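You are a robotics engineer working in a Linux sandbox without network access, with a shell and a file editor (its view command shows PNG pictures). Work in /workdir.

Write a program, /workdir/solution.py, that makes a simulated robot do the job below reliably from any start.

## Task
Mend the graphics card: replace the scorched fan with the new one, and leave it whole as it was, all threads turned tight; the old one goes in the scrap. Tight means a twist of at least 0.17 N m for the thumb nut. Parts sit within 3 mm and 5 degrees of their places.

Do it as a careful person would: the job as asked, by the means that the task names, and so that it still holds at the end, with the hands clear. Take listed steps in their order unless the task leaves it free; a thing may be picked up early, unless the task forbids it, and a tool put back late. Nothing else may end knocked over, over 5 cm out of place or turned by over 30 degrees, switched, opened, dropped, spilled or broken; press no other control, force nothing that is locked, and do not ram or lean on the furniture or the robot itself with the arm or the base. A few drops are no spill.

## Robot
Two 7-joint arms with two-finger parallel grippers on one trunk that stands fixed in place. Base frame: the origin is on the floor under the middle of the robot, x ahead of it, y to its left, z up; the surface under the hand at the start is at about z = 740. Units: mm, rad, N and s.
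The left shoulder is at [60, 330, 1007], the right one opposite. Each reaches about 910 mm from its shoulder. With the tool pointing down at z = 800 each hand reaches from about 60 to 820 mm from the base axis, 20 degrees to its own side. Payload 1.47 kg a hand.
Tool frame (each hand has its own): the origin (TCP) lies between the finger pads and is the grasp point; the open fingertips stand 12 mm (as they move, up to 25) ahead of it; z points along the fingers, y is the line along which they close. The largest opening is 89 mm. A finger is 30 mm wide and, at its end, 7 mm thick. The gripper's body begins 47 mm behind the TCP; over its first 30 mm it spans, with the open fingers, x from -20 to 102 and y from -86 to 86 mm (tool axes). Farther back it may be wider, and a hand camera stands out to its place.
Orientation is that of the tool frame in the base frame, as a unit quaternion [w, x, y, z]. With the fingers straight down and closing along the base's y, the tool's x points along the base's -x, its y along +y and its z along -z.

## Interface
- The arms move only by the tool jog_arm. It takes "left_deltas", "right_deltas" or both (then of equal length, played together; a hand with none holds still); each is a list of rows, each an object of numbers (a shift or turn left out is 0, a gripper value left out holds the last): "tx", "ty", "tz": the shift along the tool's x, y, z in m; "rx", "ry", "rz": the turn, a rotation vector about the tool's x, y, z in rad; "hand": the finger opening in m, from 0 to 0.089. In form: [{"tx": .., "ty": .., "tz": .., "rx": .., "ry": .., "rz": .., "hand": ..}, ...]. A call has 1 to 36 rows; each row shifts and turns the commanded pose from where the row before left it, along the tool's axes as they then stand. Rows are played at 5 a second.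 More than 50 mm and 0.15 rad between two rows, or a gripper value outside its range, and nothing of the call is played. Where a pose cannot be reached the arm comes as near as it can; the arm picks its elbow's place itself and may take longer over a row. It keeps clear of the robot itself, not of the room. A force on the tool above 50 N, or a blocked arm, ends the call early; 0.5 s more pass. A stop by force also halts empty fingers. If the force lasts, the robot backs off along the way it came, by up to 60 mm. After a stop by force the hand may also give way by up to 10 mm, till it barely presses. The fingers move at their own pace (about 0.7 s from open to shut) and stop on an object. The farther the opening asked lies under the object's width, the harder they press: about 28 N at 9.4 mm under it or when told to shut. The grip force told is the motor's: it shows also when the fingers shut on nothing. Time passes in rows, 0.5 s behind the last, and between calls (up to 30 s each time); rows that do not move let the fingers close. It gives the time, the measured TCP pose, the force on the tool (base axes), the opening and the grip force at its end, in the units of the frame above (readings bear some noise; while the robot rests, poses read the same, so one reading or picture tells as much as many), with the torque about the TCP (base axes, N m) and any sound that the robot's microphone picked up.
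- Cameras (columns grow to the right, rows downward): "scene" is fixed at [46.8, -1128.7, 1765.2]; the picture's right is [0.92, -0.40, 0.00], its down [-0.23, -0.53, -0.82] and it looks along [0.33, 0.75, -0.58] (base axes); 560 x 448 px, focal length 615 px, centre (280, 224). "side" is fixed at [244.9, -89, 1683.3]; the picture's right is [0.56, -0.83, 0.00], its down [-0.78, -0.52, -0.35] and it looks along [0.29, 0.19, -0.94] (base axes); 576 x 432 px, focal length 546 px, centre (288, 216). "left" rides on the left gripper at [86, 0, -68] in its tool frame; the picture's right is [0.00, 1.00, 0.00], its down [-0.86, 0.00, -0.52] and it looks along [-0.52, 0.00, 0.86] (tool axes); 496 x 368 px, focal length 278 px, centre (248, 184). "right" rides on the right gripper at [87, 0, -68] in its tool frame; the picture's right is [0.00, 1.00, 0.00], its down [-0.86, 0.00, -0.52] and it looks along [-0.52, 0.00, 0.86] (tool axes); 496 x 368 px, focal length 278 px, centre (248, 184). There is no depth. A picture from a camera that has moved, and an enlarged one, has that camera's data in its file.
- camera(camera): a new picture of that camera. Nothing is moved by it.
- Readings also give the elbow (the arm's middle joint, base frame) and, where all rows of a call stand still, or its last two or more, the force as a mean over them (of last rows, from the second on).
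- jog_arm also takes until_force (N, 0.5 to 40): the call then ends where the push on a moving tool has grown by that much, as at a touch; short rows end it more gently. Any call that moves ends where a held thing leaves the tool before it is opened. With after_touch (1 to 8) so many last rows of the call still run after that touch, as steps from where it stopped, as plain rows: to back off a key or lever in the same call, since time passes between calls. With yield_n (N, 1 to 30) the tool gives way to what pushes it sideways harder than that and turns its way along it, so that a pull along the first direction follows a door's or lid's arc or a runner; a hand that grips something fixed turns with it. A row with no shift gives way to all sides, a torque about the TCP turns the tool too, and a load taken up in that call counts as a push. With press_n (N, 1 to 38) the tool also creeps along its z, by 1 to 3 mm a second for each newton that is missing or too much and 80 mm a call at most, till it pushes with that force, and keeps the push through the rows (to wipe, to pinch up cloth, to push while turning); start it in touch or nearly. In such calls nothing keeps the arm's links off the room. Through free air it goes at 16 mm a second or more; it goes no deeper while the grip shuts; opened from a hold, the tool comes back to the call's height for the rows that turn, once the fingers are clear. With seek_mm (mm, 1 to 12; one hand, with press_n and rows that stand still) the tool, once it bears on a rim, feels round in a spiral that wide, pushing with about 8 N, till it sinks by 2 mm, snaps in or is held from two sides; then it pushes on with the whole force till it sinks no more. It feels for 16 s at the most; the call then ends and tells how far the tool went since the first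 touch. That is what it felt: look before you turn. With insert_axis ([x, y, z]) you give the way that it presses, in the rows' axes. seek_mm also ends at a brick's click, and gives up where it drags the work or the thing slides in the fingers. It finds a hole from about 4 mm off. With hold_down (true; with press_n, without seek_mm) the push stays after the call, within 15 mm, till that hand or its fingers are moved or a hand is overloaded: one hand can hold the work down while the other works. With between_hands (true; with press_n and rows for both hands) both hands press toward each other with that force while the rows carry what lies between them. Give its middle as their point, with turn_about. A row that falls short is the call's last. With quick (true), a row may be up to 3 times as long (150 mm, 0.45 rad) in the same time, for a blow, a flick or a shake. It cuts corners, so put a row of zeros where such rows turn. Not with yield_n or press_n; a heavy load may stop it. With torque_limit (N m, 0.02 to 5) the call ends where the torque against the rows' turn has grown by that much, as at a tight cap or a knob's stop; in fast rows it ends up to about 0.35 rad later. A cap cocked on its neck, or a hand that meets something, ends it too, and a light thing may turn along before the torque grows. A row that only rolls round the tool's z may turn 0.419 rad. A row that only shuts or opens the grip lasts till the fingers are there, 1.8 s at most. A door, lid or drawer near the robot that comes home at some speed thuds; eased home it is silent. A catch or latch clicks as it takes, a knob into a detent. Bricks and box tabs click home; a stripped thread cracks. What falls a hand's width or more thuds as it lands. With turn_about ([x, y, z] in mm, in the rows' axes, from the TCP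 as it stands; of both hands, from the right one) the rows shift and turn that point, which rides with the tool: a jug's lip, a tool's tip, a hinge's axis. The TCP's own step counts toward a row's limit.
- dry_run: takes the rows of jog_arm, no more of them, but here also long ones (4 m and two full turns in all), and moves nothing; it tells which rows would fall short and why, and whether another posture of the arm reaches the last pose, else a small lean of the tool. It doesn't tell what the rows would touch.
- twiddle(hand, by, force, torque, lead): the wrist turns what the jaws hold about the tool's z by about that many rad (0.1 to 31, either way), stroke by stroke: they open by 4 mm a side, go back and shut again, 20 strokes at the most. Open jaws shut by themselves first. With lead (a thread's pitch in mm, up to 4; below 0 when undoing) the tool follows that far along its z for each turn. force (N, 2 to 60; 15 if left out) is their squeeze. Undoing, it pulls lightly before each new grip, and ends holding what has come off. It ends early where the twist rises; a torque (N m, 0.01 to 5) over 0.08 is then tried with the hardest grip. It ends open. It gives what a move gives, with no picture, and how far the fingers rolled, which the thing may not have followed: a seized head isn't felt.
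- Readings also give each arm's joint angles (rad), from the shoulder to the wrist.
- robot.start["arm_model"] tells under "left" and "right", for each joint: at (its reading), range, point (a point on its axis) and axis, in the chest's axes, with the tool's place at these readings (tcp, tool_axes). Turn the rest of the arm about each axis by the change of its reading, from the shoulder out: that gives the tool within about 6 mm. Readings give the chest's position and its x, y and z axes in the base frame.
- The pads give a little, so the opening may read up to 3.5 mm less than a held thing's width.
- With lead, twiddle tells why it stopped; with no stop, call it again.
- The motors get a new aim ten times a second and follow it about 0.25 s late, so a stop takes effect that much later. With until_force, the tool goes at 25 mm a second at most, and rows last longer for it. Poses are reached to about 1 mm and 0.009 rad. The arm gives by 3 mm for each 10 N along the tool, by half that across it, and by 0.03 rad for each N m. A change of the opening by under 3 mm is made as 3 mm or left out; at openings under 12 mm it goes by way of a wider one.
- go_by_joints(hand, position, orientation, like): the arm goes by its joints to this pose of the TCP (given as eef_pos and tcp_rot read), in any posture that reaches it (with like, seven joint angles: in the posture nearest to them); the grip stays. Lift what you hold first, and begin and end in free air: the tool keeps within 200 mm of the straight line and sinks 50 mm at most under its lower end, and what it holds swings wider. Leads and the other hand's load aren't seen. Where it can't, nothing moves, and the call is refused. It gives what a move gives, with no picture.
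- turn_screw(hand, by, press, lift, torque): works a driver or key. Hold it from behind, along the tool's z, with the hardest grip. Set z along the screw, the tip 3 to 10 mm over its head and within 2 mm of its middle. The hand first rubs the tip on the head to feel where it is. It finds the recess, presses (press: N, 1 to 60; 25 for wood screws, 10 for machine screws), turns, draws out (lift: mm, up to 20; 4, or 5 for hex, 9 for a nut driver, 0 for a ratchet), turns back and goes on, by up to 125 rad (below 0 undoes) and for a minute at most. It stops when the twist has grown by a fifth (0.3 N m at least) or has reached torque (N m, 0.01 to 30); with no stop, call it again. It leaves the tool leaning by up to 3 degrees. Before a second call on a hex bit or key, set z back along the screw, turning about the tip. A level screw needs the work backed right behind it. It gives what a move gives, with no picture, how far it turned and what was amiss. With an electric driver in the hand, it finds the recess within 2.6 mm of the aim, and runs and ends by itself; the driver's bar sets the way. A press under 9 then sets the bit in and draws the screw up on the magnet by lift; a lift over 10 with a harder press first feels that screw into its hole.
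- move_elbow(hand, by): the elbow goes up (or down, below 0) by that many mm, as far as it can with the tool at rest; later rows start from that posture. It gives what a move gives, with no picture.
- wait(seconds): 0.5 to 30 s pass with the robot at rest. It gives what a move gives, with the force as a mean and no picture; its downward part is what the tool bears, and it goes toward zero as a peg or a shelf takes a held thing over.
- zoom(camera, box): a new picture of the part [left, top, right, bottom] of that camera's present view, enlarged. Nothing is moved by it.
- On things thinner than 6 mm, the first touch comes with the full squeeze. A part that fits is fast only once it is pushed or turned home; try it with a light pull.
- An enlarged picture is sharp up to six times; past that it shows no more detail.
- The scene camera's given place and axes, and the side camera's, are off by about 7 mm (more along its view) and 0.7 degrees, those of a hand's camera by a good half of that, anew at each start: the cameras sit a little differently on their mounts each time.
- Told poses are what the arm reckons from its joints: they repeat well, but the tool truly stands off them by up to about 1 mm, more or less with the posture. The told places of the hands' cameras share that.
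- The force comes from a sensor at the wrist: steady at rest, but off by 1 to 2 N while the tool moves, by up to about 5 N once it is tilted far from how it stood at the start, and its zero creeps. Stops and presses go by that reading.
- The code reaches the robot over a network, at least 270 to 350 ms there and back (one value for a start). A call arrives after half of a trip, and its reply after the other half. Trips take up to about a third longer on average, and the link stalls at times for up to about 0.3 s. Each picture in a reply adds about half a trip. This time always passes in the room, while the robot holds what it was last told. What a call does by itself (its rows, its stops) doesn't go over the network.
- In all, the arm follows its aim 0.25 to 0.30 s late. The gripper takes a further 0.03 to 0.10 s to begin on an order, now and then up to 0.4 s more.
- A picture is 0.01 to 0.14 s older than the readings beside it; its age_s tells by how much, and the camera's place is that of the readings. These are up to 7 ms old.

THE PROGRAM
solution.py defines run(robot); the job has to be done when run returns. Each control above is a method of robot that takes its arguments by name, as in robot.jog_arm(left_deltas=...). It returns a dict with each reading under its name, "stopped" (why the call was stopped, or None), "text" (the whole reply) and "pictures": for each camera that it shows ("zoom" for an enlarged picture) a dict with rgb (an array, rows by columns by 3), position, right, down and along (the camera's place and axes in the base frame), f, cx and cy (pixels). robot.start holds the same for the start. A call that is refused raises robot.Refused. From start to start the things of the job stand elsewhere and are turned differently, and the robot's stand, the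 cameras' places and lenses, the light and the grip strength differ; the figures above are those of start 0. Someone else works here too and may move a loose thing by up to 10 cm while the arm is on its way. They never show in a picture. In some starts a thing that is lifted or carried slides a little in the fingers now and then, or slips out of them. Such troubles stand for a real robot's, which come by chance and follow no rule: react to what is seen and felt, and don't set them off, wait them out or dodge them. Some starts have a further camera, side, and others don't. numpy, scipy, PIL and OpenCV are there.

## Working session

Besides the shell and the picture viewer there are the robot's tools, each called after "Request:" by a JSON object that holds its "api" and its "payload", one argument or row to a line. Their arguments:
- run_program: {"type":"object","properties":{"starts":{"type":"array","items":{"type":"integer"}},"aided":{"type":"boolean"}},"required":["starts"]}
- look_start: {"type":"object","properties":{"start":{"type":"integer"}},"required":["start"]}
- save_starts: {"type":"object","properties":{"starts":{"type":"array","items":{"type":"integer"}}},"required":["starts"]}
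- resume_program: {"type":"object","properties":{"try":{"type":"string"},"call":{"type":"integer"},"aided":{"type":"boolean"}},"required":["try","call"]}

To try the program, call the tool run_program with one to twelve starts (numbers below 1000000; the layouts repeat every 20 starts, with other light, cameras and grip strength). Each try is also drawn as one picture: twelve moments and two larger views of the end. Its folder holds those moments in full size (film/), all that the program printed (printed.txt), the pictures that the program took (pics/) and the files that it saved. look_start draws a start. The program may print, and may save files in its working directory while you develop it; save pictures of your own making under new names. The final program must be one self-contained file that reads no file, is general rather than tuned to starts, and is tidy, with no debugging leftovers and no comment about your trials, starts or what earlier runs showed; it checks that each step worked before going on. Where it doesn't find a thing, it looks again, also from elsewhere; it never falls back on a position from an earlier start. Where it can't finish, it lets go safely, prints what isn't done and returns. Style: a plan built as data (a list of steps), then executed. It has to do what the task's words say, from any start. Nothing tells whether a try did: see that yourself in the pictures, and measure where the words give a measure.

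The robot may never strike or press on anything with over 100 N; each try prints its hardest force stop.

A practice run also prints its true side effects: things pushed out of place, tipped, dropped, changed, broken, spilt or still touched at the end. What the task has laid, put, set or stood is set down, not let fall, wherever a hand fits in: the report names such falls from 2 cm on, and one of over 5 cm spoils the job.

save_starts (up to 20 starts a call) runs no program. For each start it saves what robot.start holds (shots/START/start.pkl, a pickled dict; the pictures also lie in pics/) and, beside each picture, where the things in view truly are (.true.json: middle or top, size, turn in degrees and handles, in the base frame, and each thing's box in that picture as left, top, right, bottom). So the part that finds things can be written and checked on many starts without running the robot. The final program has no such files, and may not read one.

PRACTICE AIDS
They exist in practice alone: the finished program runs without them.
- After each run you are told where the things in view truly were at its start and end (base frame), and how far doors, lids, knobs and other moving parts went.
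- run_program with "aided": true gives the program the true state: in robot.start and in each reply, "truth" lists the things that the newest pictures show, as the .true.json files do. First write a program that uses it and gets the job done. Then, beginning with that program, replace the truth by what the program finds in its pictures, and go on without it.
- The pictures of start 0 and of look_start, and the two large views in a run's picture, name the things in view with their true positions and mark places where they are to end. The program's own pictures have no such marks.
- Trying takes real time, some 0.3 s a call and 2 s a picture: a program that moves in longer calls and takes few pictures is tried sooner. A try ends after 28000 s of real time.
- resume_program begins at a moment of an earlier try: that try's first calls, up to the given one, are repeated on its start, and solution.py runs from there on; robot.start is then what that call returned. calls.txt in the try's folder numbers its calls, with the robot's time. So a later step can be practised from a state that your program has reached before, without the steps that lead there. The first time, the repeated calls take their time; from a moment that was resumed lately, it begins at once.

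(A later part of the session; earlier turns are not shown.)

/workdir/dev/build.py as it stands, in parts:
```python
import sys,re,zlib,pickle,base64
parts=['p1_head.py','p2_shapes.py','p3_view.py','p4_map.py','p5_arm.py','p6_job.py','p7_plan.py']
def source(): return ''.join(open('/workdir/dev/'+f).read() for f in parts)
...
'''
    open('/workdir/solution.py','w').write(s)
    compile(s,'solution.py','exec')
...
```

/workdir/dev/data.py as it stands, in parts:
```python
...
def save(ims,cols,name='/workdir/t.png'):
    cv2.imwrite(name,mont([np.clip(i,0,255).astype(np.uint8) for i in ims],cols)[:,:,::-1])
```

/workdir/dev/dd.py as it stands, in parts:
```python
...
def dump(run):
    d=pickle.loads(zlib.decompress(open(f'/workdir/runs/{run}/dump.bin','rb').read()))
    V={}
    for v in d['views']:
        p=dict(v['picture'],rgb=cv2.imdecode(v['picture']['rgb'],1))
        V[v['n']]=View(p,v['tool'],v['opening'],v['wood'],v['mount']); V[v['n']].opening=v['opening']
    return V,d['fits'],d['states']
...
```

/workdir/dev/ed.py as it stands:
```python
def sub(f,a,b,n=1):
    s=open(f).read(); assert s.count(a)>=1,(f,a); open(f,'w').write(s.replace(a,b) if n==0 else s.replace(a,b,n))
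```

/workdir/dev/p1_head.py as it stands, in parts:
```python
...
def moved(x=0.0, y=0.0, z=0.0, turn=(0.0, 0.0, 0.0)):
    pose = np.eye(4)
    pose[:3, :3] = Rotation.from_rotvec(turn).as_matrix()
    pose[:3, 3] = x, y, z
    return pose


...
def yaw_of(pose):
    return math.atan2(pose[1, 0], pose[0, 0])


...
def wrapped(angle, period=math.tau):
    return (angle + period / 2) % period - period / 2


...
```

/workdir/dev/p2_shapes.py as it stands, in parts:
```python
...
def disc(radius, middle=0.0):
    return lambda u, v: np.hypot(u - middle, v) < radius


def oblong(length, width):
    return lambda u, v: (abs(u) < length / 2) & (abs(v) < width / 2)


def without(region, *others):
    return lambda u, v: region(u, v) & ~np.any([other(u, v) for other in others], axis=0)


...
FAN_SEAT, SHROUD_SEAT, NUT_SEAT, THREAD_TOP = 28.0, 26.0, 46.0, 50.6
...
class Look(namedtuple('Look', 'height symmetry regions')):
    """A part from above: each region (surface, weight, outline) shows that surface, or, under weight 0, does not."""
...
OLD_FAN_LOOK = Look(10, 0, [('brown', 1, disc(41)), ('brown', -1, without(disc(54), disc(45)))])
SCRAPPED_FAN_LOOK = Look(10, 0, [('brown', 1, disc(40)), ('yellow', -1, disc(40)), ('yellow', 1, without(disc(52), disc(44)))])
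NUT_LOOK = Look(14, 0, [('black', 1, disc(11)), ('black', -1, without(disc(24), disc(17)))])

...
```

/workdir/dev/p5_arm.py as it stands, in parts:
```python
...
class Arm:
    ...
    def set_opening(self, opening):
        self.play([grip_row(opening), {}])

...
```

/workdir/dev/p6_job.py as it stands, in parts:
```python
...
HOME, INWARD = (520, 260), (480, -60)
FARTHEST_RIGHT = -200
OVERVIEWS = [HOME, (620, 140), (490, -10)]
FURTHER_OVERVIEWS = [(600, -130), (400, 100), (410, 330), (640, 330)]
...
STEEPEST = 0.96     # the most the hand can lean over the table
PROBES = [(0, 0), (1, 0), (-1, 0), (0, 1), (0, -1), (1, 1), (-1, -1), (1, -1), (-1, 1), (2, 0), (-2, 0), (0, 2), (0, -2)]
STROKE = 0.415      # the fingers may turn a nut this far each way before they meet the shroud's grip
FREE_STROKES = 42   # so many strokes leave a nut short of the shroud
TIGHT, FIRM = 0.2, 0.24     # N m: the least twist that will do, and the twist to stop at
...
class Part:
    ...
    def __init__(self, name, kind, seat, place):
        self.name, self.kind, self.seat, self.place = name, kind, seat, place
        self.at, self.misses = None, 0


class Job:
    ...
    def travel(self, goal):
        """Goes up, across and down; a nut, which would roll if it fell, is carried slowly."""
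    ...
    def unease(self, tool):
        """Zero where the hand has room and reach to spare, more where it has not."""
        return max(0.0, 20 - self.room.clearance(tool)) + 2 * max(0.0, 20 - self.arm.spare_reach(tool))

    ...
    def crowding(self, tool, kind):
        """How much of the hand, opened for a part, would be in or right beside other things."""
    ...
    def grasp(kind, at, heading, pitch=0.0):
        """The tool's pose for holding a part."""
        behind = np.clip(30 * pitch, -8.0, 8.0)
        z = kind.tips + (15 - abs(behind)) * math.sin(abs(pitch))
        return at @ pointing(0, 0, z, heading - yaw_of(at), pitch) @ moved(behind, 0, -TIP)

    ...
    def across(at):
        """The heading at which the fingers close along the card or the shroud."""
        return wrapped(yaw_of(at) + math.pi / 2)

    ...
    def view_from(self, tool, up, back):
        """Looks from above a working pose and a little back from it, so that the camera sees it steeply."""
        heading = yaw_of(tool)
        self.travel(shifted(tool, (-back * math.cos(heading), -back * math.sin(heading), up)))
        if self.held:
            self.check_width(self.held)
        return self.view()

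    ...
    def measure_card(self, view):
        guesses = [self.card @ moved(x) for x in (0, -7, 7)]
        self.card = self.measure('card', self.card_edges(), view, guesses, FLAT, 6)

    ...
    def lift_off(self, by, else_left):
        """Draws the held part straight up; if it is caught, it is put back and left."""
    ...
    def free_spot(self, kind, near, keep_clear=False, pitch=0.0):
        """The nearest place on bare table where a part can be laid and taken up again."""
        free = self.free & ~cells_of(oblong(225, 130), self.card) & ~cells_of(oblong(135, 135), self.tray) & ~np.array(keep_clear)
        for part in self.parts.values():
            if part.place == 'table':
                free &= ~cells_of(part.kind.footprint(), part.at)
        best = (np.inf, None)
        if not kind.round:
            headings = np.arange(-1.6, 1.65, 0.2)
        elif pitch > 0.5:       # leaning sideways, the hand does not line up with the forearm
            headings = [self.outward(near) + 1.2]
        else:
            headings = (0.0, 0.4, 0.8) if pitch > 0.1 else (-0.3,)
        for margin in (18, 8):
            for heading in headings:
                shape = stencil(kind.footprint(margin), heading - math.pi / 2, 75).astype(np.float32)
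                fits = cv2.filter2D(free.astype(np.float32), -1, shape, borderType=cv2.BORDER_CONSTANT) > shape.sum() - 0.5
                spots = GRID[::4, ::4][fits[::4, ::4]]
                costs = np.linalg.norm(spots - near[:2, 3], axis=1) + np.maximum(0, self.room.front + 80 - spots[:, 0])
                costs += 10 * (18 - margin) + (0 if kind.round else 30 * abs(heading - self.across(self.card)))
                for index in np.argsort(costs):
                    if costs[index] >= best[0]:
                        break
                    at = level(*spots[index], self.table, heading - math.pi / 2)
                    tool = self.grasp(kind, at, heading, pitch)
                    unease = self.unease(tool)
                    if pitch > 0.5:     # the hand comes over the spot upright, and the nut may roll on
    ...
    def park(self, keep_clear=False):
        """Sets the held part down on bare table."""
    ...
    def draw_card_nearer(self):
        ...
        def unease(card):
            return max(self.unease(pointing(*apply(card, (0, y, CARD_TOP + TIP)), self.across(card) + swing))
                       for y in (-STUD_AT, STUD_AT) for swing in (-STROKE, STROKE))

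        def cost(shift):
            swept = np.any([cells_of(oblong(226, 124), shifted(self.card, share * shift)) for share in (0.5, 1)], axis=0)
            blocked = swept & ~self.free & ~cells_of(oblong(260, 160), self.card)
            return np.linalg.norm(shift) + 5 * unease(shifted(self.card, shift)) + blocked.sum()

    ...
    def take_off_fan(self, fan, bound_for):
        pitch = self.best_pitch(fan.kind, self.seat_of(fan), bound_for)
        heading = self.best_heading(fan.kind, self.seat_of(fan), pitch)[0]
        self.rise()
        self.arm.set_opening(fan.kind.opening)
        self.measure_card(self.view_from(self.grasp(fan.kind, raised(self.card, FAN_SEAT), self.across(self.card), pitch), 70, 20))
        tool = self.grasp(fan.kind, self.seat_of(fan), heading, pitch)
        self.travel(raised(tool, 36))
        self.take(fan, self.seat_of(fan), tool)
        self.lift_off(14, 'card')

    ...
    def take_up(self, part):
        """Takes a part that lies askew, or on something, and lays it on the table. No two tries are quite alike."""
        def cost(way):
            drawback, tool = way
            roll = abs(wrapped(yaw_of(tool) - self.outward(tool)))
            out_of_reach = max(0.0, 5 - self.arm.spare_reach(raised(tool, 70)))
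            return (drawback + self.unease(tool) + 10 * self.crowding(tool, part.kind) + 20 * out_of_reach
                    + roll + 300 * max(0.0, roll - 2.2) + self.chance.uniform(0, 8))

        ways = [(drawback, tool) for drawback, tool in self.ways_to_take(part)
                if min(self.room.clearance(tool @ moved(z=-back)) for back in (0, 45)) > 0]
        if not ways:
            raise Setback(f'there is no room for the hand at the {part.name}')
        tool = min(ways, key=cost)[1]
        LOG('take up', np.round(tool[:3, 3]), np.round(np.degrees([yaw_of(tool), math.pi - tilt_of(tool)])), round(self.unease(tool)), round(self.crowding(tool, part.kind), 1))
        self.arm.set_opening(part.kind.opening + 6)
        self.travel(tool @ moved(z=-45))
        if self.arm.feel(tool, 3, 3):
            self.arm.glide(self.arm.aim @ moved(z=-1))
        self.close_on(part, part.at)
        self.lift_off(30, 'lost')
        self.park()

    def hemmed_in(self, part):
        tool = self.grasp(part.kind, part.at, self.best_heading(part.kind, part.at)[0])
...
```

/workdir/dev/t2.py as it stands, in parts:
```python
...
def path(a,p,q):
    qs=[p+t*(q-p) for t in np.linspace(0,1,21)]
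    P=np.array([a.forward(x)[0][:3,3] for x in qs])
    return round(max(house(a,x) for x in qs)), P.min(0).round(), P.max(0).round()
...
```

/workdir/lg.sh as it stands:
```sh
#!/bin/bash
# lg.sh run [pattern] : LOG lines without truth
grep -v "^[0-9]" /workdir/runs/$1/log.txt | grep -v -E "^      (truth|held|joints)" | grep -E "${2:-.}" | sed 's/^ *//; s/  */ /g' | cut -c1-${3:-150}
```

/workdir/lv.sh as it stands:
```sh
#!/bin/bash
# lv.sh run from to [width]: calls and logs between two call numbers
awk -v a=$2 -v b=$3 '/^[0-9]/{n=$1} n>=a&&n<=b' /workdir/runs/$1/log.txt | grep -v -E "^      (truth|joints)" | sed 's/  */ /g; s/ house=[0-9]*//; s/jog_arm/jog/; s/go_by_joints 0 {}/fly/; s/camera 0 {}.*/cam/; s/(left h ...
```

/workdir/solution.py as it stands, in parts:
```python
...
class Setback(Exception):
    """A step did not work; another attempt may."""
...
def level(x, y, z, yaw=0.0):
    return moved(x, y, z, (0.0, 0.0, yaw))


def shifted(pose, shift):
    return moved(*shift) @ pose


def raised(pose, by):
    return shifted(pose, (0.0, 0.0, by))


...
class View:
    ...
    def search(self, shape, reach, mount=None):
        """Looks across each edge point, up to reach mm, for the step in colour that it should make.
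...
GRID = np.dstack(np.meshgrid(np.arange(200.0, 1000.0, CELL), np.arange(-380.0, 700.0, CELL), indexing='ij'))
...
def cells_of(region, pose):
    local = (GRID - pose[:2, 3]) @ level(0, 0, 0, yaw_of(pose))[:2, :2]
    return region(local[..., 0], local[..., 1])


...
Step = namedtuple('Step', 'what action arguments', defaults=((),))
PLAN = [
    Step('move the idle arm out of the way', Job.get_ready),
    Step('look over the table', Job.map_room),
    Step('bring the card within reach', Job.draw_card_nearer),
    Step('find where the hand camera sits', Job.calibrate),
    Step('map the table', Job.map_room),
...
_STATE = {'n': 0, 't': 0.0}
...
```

```bash
cd /workdir && ./lv.sh 054_start148 278 326 170; ls runs/054_start148/pics | sed -n '1,400p' | tail -30
```

```text
278 716.8 fly p=[703.9, 128.4, 890.1] h=0.3 w=0.0 f=[0.0, 0.7, 0.2] 
279 716.8 cam
280 719.0 fly p=[628.7, 73.1, 890.5] h=0.1 w=0.0 f=[0.2, 0.5, 0.2] 
281 719.0 cam
 [281 719s] inspect guess far nut [720. 122. 788.] 0.68 11
 [281 719s] nut 156 [723.3 121.8 786.1] [-5. 0.]
 [281 719s] nut 193 [720.7 121. 786.1] [24. 47.]
 [281 719s] nut 206 [718.4 118.3 786.1] [-113. 90.]
 [281 719s] nut 162 [722. 120.4 786.1] [-14. 180.]
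 [281 719s] nut 220 [719.5 119.7 785.3] [-128. 143.]
 [281 719s] inspect far nut [720. 122. 788.] [718.4 118.3 798.1] 90.0 206 0.68
 [281 719s] take up [717. 112. 816.] [-106. 15.] 0 6.3
282 724.0 jog 2 {} p=[628.9, 73.4, 890.5] h=0.1 w=38.1 f=[0.1, 0.5, 0.2] 
283 727.0 fly p=[713.6, 100.4, 859.9] h=-105.7 w=38.1 f=[-0.1, -0.1, 0.4] 
284 730.9 jog 16 {'uf': 3} p=[715.9, 109.3, 824.5] h=-105.7 w=38.1 f=[-0.3, -0.1, 0.9] stopped in row 15 force on the tool changed by as much as was asked; the 
285 732.0 jog 1 {} p=[715.9, 109.5, 825.6] h=-105.7 w=38.1 f=[0.1, 0.2, 0.2] 
286 733.6 jog 2 {} p=[717.0, 107.4, 831.3] h=-105.6 w=0.0 f=[-0.6, -0.6, 7.0] 
 [286 734s] SETBACK the far nut is not in the fingers
287 734.7 jog 1 {} p=[717.0, 107.4, 831.3] h=-105.6 w=0.0 f=[-0.6, -0.7, 7.1] 
288 736.6 jog 2 {} p=[716.9, 107.4, 832.0] h=-105.6 w=5.9 f=[-0.2, -0.4, 1.4] 
289 737.6 jog 1 {} p=[716.0, 108.2, 832.1] h=-105.8 w=5.9 f=[0.2, -1.5, 3.0] 
290 739.1 jog 2 {} p=[716.3, 108.8, 832.5] h=-105.8 w=0.0 f=[0.3, -0.6, 3.8] 
291 741.7 fly p=[622.8, 183.2, 890.3] h=-0.1 w=0.0 f=[0.3, 0.4, 0.3] 
292 741.7 cam
293 743.7 fly p=[697.6, 127.9, 890.0] h=-0.0 w=0.0 f=[0.0, 0.0, 0.3] 
294 743.7 cam
295 745.9 fly p=[622.5, 72.7, 890.4] h=0.0 w=0.0 f=[0.1, 0.1, 0.0] 
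296 745.9 cam
 [296 746s] inspect guess far nut [724. 122. 772.] 0.73 6
 [296 746s] nut 175 [721.3 118.8 786.1] [16. 0.]
 [296 746s] nut 206 [720.5 119.5 786.1] [136. 47.]
 [296 746s] nut 258 [721.5 119.2 786.1] [-120. 90.]
 [296 746s] nut 174 [723.4 120. 786.1] [200. 180.]
 [296 746s] nut 242 [721.6 119.2 785.9] [-121. 132.]
 [296 746s] inspect far nut [724. 122. 772.] [721.5 119.2 798.1] 90.0 258 0.73
 [296 746s] take up [720. 112. 816.] [-105. 15.] 0 5.3
297 751.2 jog 2 {} p=[622.8, 73.1, 890.4] h=0.0 w=38.1 f=[0.0, 0.2, -0.1] 
298 754.2 fly p=[716.9, 101.4, 860.4] h=-104.8 w=38.1 f=[0.1, 0.2, 0.3] 
299 758.0 jog 15 {'uf': 3} p=[719.8, 110.7, 824.8] h=-104.8 w=38.1 f=[-0.1, 0.1, 0.9] stopped in row 15 force on the tool changed by as much as was asked; the 
300 759.0 jog 1 {} p=[718.5, 110.5, 825.7] h=-104.8 w=38.1 f=[0.0, 0.2, 0.1] 
301 760.7 jog 2 {} p=[720.1, 107.6, 831.4] h=-104.9 w=0.0 f=[-0.8, -1.5, 7.2] 
 [301 761s] SETBACK the far nut is not in the fingers
302 761.8 jog 1 {} p=[720.2, 107.5, 831.4] h=-104.9 w=0.0 f=[-0.8, -1.5, 7.3] 
303 763.6 jog 2 {} p=[720.0, 107.5, 831.6] h=-104.9 w=5.9 f=[0.1, 0.0, 0.8] 
304 764.7 jog 1 {} p=[718.5, 109.7, 832.0] h=-105.1 w=5.9 f=[-0.7, -1.2, 2.3] 
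305 766.2 jog 2 {} p=[719.9, 109.8, 832.5] h=-104.9 w=0.0 f=[0.7, -0.6, 3.5] 
306 767.8 fly p=[711.3, 95.1, 836.2] h=-93.5 w=0.0 f=[1.0, -0.4, 1.9] stopped held thing left the tool; the commanded pose is now the measured 
 [306 768s] SETBACK the arm was stopped: stopped held thing left the tool; the commanded pose is now the measured one
307 768.8 jog 1 {} p=[710.7, 93.9, 835.0] h=-93.8 w=0.0 f=[0.4, 0.2, 0.1] 
308 770.3 jog 2 {} p=[710.7, 93.9, 834.9] h=-93.8 w=5.9 f=[0.2, 0.0, 0.0] 
309 771.8 jog 2 {} p=[710.7, 93.9, 834.9] h=-93.8 w=0.0 f=[0.2, 0.2, 0.1] 
310 774.4 fly p=[626.2, 183.7, 890.2] h=0.2 w=0.0 f=[-0.2, 0.4, 0.1] 
311 774.4 cam
312 776.5 fly p=[701.9, 128.2, 890.0] h=-0.1 w=0.0 f=[-0.1, 0.6, 0.2] 
313 776.5 cam
314 778.5 fly p=[626.9, 74.2, 890.0] h=-0.3 w=0.0 f=[-0.1, 0.2, -0.1] 
315 778.5 cam
 [315 778s] inspect guess far nut [726. 122. 772.] 0.7 7
 [315 778s] nut 171 [721.7 119. 786.1] [-9. 0.]
 [315 778s] nut 197 [720.9 119.5 786.1] [-224. 47.]
 [315 778s] nut 248 [721.8 119.3 786.1] [-124. 90.]
 [315 778s] nut 167 [725. 120. 786.1] [-93. 180.]
 [315 778s] nut 228 [723.8 120.7 783.3] [220. 141.]
 [315 778s] inspect far nut [726. 122. 772.] [721.8 119.3 798.1] 90.0 248 0.7
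 [315 778s] take up [719. 113. 816.] [-116. 15.] 0 6.7
316 784.2 jog 2 {} p=[627.0, 74.0, 889.9] h=-0.1 w=38.1 f=[-0.1, 0.4, 0.1] 
317 787.4 fly p=[713.7, 102.7, 859.9] h=-116.0 w=38.1 f=[0.0, 0.3, 0.3] 
318 791.0 jog 15 {'uf': 3} p=[717.9, 110.4, 825.7] h=-116.1 w=38.1 f=[-0.1, -0.1, 0.9] stopped in row 14 force on the tool changed by as much as was asked; the 
319 792.1 jog 1 {} p=[717.6, 110.5, 826.8] h=-116.1 w=38.1 f=[0.0, 0.0, 0.2] 
320 793.7 jog 2 {} p=[718.4, 108.9, 832.7] h=-116.2 w=0.0 f=[-1.6, -0.7, 6.6] 
 [320 794s] SETBACK the far nut is not in the fingers
321 794.8 jog 1 {} p=[718.4, 109.0, 832.6] h=-116.2 w=0.0 f=[-1.5, -0.5, 6.6] 
322 797.0 jog 2 {} p=[718.7, 109.0, 833.8] h=-116.2 w=5.9 f=[0.0, 0.1, 2.1] 
323 798.2 jog 1 {} p=[718.5, 109.1, 833.3] h=-116.2 w=5.6 f=[-0.3, -0.6, 5.5] 
324 799.7 jog 2 {} p=[717.4, 109.8, 832.4] h=-116.2 w=0.0 f=[-0.7, -0.5, 5.2] 
325 801.4 fly p=[707.1, 99.5, 839.8] h=-98.2 w=0.0 f=[3.0, 3.5, 1.6] stopped held thing left the tool; the commanded pose is now the measured 
 [325 801s] SETBACK the arm was stopped: stopped held thing left the tool; the commanded pose is now the measured one
326 802.4 jog 1 {} p=[705.8, 96.6, 838.4] h=-98.7 w=0.0 f=[0.2, 0.1, 0.1] 
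321_left.json
321_left.png
323_left.json
323_left.png
325_left.json
325_left.png
336_left.json
336_left.png
339_left.json
339_left.png
341_left.json
341_left.png
356_left.json
356_left.png
358_left.json
358_left.png
360_left.json
360_left.png
376_left.json
376_left.png
378_left.json
378_left.png
380_left.json
380_left.png
392_left.json
392_left.png
394_left.json
394_left.png
396_left.json
396_left.png
```

```bash
cd /workdir && python3 - <<'E'
from PIL import Image
ims=[Image.open(f'runs/054_start148/pics/{n}_left.png').crop((150,60,350,260)).resize((500,500),Image.LANCZOS) for n in (321,323,325)]
o=Image.new('RGB',(1500,500))
for i,m in enumerate(ims): o.paste(m,(500*i,0))
o.save('/tmp/v.png')
E
```

```text
(no output)
```

View /tmp/v.png

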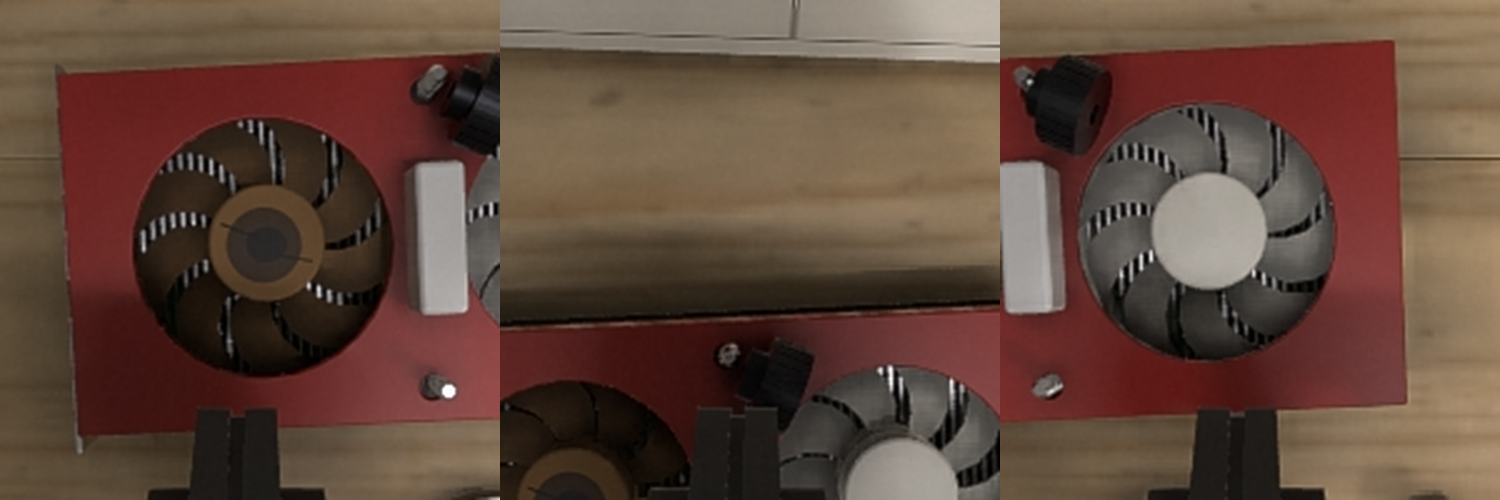

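```bash
cd /workdir/dev && python3 - <<'E'
from ed import sub
sub('p6_job.py', """        self.at, self.misses = None, 0
""", """        self.at, self.misses, self.tried = None, 0, []
""")
sub('p6_job.py', '''        """Takes a part that lies askew, or on something, and lays it on the table. No two tries are quite alike."""
''', '''        """Takes a part that lies askew, or on something, and lays it on the table. No two tries are alike."""
''')
sub('p6_job.py', """            return (drawback + self.unease(tool) + 10 * self.crowding(tool, part.kind) + 20 * out_of_reach
                    + roll + 300 * max(0.0, roll - 2.2) + self.chance.uniform(0, 8))
""", """            failures = sum(abs(wrapped(yaw_of(tool) - heading, math.pi)) < 0.5 for heading in part.tried)
            return (drawback + self.unease(tool) + 10 * self.crowding(tool, part.kind) + 20 * out_of_reach
                    + roll + 300 * max(0.0, roll - 2.2) + 60 * failures + self.chance.uniform(0, 8))
""")
sub('p6_job.py', """        self.arm.set_opening(part.kind.opening + 6)
        self.travel(tool @ moved(z=-45))
""", """        part.tried.append(yaw_of(tool))
        self.arm.set_opening(part.kind.opening + 6)
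        self.travel(tool @ moved(z=-45))
""")
sub('p6_job.py', """        self.lift_off(30, 'lost')
        self.park()
""", """        self.lift_off(30, 'lost')
        part.tried.clear()
        self.park()
""")
E
python3 - <<'E'
import sys; sys.path.insert(0,'/workdir/dev')
from dd import *
V,F,S=dump('054_start148'); print(sorted(S))
E
cd /workdir; ./lv.sh 054_start148 268 276; grep -n "" runs/054_start148/calls.txt | sed -n '268,300p' | cut -c1-110
```

```text
[0, 4, 10, 18, 31, 38, 50, 83]
268 703.9 jog 2 {} p=[727.7, 129.6, 831.3] h=26.0 w=31.9 f=[0.1, -0.3, 0.8] 
 held far nut off [-12.3 7.9 14.2] tilt 90 yaw -55
269 705.5 jog 2 {} p=[728.8, 128.5, 834.6] h=26.0 w=0.0 f=[1.7, -1.2, 5.3] 
 held far nut off [-13.4 -1.8 16.5] tilt 82 yaw -49
270 705.5 cam
 held far nut off [-13.4 -1.8 16.5] tilt 81 yaw -49
271 705.5 cam
 held far nut off [-13.4 -1.8 16.5] tilt 81 yaw -49
 [271 706s] DROP far nut from [ 1. 43. 66.] to [716.0, 124.0, 798.0] 81 [ 5. 30. 58.]
 [271 706s] SETBACK dropped
272 707.6 jog 1 {} p=[728.8, 128.8, 834.6] h=26.0 w=0.0 f=[1.1, -0.9, 5.3] 
 held far nut off [-13.5 -1.5 16.5] tilt 81 yaw -49
273 709.5 jog 2 {} p=[728.8, 129.0, 834.7] h=26.0 w=5.9 f=[0.2, 0.1, -0.2] 
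274 710.5 jog 1 {} p=[727.7, 129.6, 837.2] h=26.0 w=5.9 f=[0.0, 0.1, -0.1] 
275 712.1 jog 2 {} p=[727.6, 129.6, 836.8] h=26.0 w=0.0 f=[-0.1, 0.0, 0.0] 
276 714.7 fly p=[628.7, 183.1, 890.2] h=-0.0 w=0.0 f=[0.0, 0.5, 0.6] 
268:268 703.9 s jog_arm
269:269 705.5 s jog_arm
270:270 705.9 s camera
271:271 706.4 s camera
272:272 707.6 s jog_arm
273:273 709.5 s jog_arm
274:274 710.5 s jog_arm
275:275 712.1 s jog_arm
276:276 714.7 s go_by_joints
277:277 715.0 s camera
278:278 716.8 s go_by_joints
279:279 717.2 s camera
280:280 719.0 s go_by_joints
281:281 719.3 s camera
282:282 724.0 s jog_arm
283:283 727.0 s go_by_joints
284:284 730.9 s jog_arm
285:285 732.0 s jog_arm
286:286 733.6 s jog_arm
287:287 734.7 s jog_arm
288:288 736.6 s jog_arm
289:289 737.6 s jog_arm
290:290 739.1 s jog_arm
291:291 741.7 s go_by_joints
292:292 742.0 s camera
293:293 743.7 s go_by_joints
294:294 744.0 s camera
295:295 745.9 s go_by_joints
296:296 746.2 s camera
297:297 751.2 s jog_arm
298:298 754.2 s go_by_joints
299:299 758.0 s jog_arm
300:300 759.0 s jog_arm
```

```bash
cd /workdir/dev && python3 build.py 054_start148 83 && cat >> ../solution.py <<'E'
_STATE['n'] = 275
def _lost(job):
    job.arm.aim = job.arm.at
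    job.card = level(683, 131, job.table, math.radians(-87.3))
    nut = job.parts['far nut']
    if not hasattr(job, 'begun'):
        job.begun = True
        nut.place, nut.at = 'lost', level(728, 128, 800)
        raise Setback('dropped')
PLAN[:] = [Step('lost', _lost)]
E
```

```text
built 1718 lines
```

Request:
{"api": "resume_program", "payload": {
  "try": "054_start148",
  "call": 275,
  "aided": true
}}

```text
start 148: the program ran to its end; ended at 852 s after 71 calls; force stops 0; side effects: none; picture: runs/055_start148/film.png
truly, at the start (base frame, mm): graphics card middle [706.0, 128.0, 769.0], turned -90.0 degrees; fan shroud middle [708.0, 128.0, 784.0], turned -90.0 degrees; fan middle [556.0, 94.0, 750.0], turned 21.0 degrees; fan middle [708.0, 81.0, 778.0], turned -90.0 degrees; thumb nut middle [666.0, 127.0, 794.0], turned -90.0 degrees; thumb nut middle [750.0, 128.0, 794.0], turned -90.0 degrees; scorched fan middle [708.0, 175.0, 778.0], turned -90.0 degrees; scrap top [597.0, -125.0, 744.0], turned 86.0 degrees; key switch middle [570.0, -215.0, 748.0], turned -90.0 degrees; scrap tray middle [597.0, -125.0, 750.0], turned -94.0 degrees; keypad circuit board middle [480.0, -315.0, 763.0], turned -90.0 degrees; key switch middle [570.0, -265.0, 748.0], turned -90.0 degrees; key switch middle [620.0, -215.0, 748.0], turned -90.0 degrees; key switch middle [620.0, -265.0, 748.0], turned -90.0 degrees; key switch middle [670.0, -215.0, 748.0], turned -90.0 degrees; key switch middle [670.0, -265.0, 748.0], turned -90.0 degrees
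truly, at the end (base frame, mm): graphics card middle [683.0, 131.0, 769.0], turned -87.0 degrees; fan shroud middle [685.0, 131.0, 784.0], turned -87.0 degrees; fan middle [556.0, 94.0, 750.0], turned 21.0 degrees; fan middle [686.0, 83.0, 778.0], turned -87.0 degrees; thumb nut middle [582.0, 5.0, 748.0], turned -4.0 degrees; thumb nut middle [567.0, 179.0, 748.0], turned 170.0 degrees; scorched fan middle [683.0, 177.0, 778.0], turned -88.0 degrees; scrap top [597.0, -125.0, 744.0], turned 86.0 degrees; keypad circuit board middle [480.0, -315.0, 763.0], turned -90.0 degrees; switch plate middle [480.0, -485.0, 756.0], turned -90.0 degrees; scrap tray middle [597.0, -125.0, 750.0], turned -94.0 degrees; plate rest middle [480.0, -485.0, 747.0], turned -90.0 degrees; key switch middle [570.0, -265.0, 748.0], turned -90.0 degrees; key switch middle [570.0, -215.0, 748.0], turned -90.0 degrees; key switch middle [620.0, -265.0, 748.0], turned -90.0 degrees; macro pad case middle [622.0, -400.0, 750.0], turned -90.0 degrees
While trying to lost: dropped.
While trying to lost: the far nut is not in the fingers.
Done: the new fan is in, both nuts are tight and the scorched fan is in the scrap.
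```

```bash
cd /workdir && ./lg.sh 055_start148 "SETBACK|inspect far|take up|turn over|set down"; ./lv.sh 055_start148 283 302 150 | grep -v nut
```

```text
[275 0s] SETBACK dropped
[284 723s] inspect far nut [720. 120. 788.] [718.6 118.3 798.1] 90.0 212 0.71
[284 723s] take up [717. 112. 816.] [-104. 15.] 0 5.3
[289 738s] SETBACK the far nut is not in the fingers
[299 750s] inspect far nut [724. 120. 788.] [722.5 119.2 798.1] 90.0 260 0.74
[299 750s] take up [726. 111. 818.] [-67. 0.] 0 1.3
[304 768s] turn over [60. 55.] [568. 180.] 1.0
[310 782s] set down far nut [562. 171.] True 2.34
[319 796s] inspect far nut [566. 182. 740.] [566.7 180.8 752.4] 47.0 350 0.97
[319 796s] take up [569. 180. 772.] [-9. 0.] 0 0.0
[325 814s] turn over [ 2. 45.] [568. 180.] 1.0
[331 828s] set down far nut [561. 170.] True 0.48
[340 842s] inspect far nut [568. 180. 740.] [567.7 179.4 751. ] 0.0 278 1.0
283 722.8 fly p=[628.2, 73.3, 890.5] h=0.1 w=0.0 f=[-0.2, 0.5, 0.2] 
284 722.8 cam
 [284 723s] take up [717. 112. 816.] [-104. 15.] 0 5.3
285 728.1 jog 2 {} p=[628.3, 73.2, 890.5] h=0.1 w=38.1 f=[0.1, 0.4, 0.1] 
286 731.1 fly p=[714.1, 100.6, 860.0] h=-104.3 w=38.1 f=[0.3, 0.8, 0.3] 
287 734.9 jog 15 {'uf': 3} p=[716.9, 109.3, 824.3] h=-104.2 w=38.1 f=[0.7, -0.1, 1.0] stopped in row 15 force on the tool changed by as much as was as
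288 736.0 jog 1 {} p=[716.8, 109.2, 825.3] h=-104.2 w=38.1 f=[0.2, 0.1, 0.4] 
289 737.7 jog 2 {} p=[718.1, 107.3, 832.1] h=-104.2 w=0.0 f=[1.1, -1.1, 6.5] 
290 738.7 jog 1 {} p=[718.1, 107.3, 832.0] h=-104.2 w=0.0 f=[1.2, -1.2, 6.4] 
291 740.8 jog 2 {} p=[718.0, 107.3, 832.2] h=-104.2 w=5.9 f=[-0.3, -0.3, 0.9] 
292 741.9 jog 1 {} p=[716.8, 107.8, 832.0] h=-104.4 w=5.6 f=[-0.7, -1.0, 3.5] 
293 743.4 jog 2 {} p=[717.4, 108.8, 832.5] h=-104.5 w=0.0 f=[1.0, -0.7, 3.8] 
294 746.1 fly p=[622.9, 183.9, 890.1] h=0.1 w=0.0 f=[0.0, 0.3, 0.1] 
295 746.1 cam
296 748.1 fly p=[697.6, 128.0, 890.1] h=-0.1 w=0.0 f=[0.3, 0.2, 0.3] 
297 748.1 cam
298 750.1 fly p=[622.3, 73.3, 889.5] h=0.0 w=0.0 f=[0.0, 0.3, 0.0] 
299 750.1 cam
 [299 750s] take up [726. 111. 818.] [-67. 0.] 0 1.3
300 756.5 jog 2 {} p=[622.7, 73.4, 889.8] h=-0.0 w=38.1 f=[-0.1, 0.3, 0.1] 
301 758.9 fly p=[726.3, 110.7, 863.0] h=-67.6 w=38.1 f=[-0.1, 0.1, 0.7] 
302 762.8 jog 15 {'uf': 3} p=[725.9, 110.7, 817.3] h=-67.4 w=38.1 f=[-0.1, 0.2, 0.0] 
```

```bash
cd /workdir/dev && python3 build.py final && cd .. && python3 - <<'E'
import ast,re,collections
s=open('solution.py').read()
t=ast.parse(s)
words=collections.Counter(re.findall(r'[A-Za-z_][A-Za-z_0-9]*',s))
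for n in ast.walk(t):
    if isinstance(n,(ast.FunctionDef,ast.ClassDef)) and words[n.name]<2: print('unused def',n.name)
for n in t.body:
    if isinstance(n,ast.Assign):
        for m in ast.walk(n.targets[0]):
            if isinstance(m,ast.Name) and words[m.id]<2: print('unused const',m.id)
    if isinstance(n,(ast.Import,ast.ImportFrom)):
        for a in n.names:
            if words[a.asname or a.name]<2: print('unused import',a.name)
for f in ast.walk(t):
    if isinstance(f,ast.FunctionDef):
        st={m.id for m in ast.walk(f) if isinstance(m,ast.Name) and isinstance(m.ctx,ast.Store)}|{a.arg for a in f.args.args}
        ld={m.id for m in ast.walk(f) if isinstance(m,ast.Name) and isinstance(m.ctx,ast.Load)}
        u=st-ld-{'_','self'}
        if u: print('unused local',f.name,u)
for i,l in enumerate(s.splitlines(),1):
    if len(l)>120: print(i,len(l),l.strip()[:70])
print(len(s.splitlines()))
print([ (i,l.strip()) for i,l in enumerate(s.splitlines(),1) if re.search(r'LOG|truth|open\(|pickle|debug',l)])
E
```

```text
built 1595 lines
unused def run
181 127 SCRAPPED_FAN_LOOK = Look(10, 0, [('brown', 1, disc(40)), ('yellow', -1
693 121 PROBES = [(0, 0), (1, 0), (-1, 0), (0, 1), (0, -1), (1, 1), (-1, -1), 
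1080 130 free = self.free & ~cells_of(oblong(225, 130), self.card) & ~cells_of(
1094 123 fits = cv2.filter2D(free.astype(np.float32), -1, shape, borderType=cv2
1321 121 swept = np.any([cells_of(oblong(226, 124), shifted(self.card, share * 
1400 131 self.measure_card(self.view_from(self.grasp(fan.kind, raised(self.card
1595
[]
```

```bash
cd /workdir/dev && python3 - <<'E'
from ed import sub
sub('p2_shapes.py', """SCRAPPED_FAN_LOOK = Look(10, 0, [('brown', 1, disc(40)), ('yellow', -1, disc(40)), ('yellow', 1, without(disc(52), disc(44)))])
""", """SCRAPPED_FAN_LOOK = Look(10, 0, [
    ('brown', 1, disc(40)), ('yellow', -1, disc(40)), ('yellow', 1, without(disc(52), disc(44)))])
""")
sub('p6_job.py', """PROBES = [(0, 0), (1, 0), (-1, 0), (0, 1), (0, -1), (1, 1), (-1, -1), (1, -1), (-1, 1), (2, 0), (-2, 0), (0, 2), (0, -2)]
""", """PROBES = [(0, 0), (1, 0), (-1, 0), (0, 1), (0, -1), (1, 1), (-1, -1), (1, -1), (-1, 1),
          (2, 0), (-2, 0), (0, 2), (0, -2)]
""")
sub('p6_job.py', """FARTHEST_RIGHT = -200
""", """FARTHEST_RIGHT = -200       # the left hand takes nothing from beyond this
""")
sub('p6_job.py', """        free = self.free & ~cells_of(oblong(225, 130), self.card) & ~cells_of(oblong(135, 135), self.tray) & ~np.array(keep_clear)
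""", """        free = self.free & ~(cells_of(oblong(225, 130), self.card) | cells_of(oblong(135, 135), self.tray) | keep_clear)
""")
sub('p6_job.py', """                fits = cv2.filter2D(free.astype(np.float32), -1, shape, borderType=cv2.BORDER_CONSTANT) > shape.sum() - 0.5
                spots = GRID[::4, ::4][fits[::4, ::4]]
""", """                covered = cv2.filter2D(free.astype(np.float32), -1, shape, borderType=cv2.BORDER_CONSTANT)
                spots = GRID[::4, ::4][covered[::4, ::4] > shape.sum() - 0.5]
""")
sub('p6_job.py', """            swept = np.any([cells_of(oblong(226, 124), shifted(self.card, share * shift)) for share in (0.5, 1)], axis=0)
            blocked = swept & ~self.free & ~cells_of(oblong(260, 160), self.card)
""", """            halfway, there = (cells_of(oblong(226, 124), shifted(self.card, share * shift)) for share in (0.5, 1))
            blocked = (halfway | there) & ~self.free & ~cells_of(oblong(260, 160), self.card)
""")
sub('p6_job.py', """        self.measure_card(self.view_from(self.grasp(fan.kind, raised(self.card, FAN_SEAT), self.across(self.card), pitch), 70, 20))
""", """        over_middle = self.grasp(fan.kind, raised(self.card, FAN_SEAT), self.across(self.card), pitch)
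        self.measure_card(self.view_from(over_middle, 70, 20))
""")
E
python3 build.py final && awk 'length>120{print FILENAME": "FNR": "length}' ../solution.py; grep -n -B3 -A3 "^\s*$" ../solution.py | head -0; python3 - <<'E'
import re
s=open('/workdir/solution.py').read()
print(len(re.findall(r'\n\n\n\n',s)), repr(s[-120:]))
for m in re.finditer(r'# -{20,}.*',s):
    print(repr(s[m.start()-12:m.start()]), m.group()[-30:])
E
python3 build.py
```

```text
built 1598 lines
0 "'.')\n            return\n    print('Done: the new fan is in, both nuts are tight and the scorched fan is in the scrap.')\n"
't may."""\n\n\n' ------------------------ poses
'ch, 0.0))\n\n\n' ----- what the parts look like
'.5), None)\n\n' --------------------- pictures
'nd.count)\n\n\n' --------- the table from above
'].max()))\n\n\n' ---------------------- the arm
"rce'])[2]\n\n\n" ---------------------- the job
't.seat\n\n    ' ----------------- moving about
'aces))\n\n    ' ---------------------- looking
'd.pose\n\n    ' --------------------- handling
'[2, 3]\n\n    ' ---------------------- threads
' False\n\n    ' -------------------- the steps
'HOME))\n\n    ' ---- when something went wrong
'ithdraw()\n\n\n' --------------------- the plan
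built 1704 lines
```

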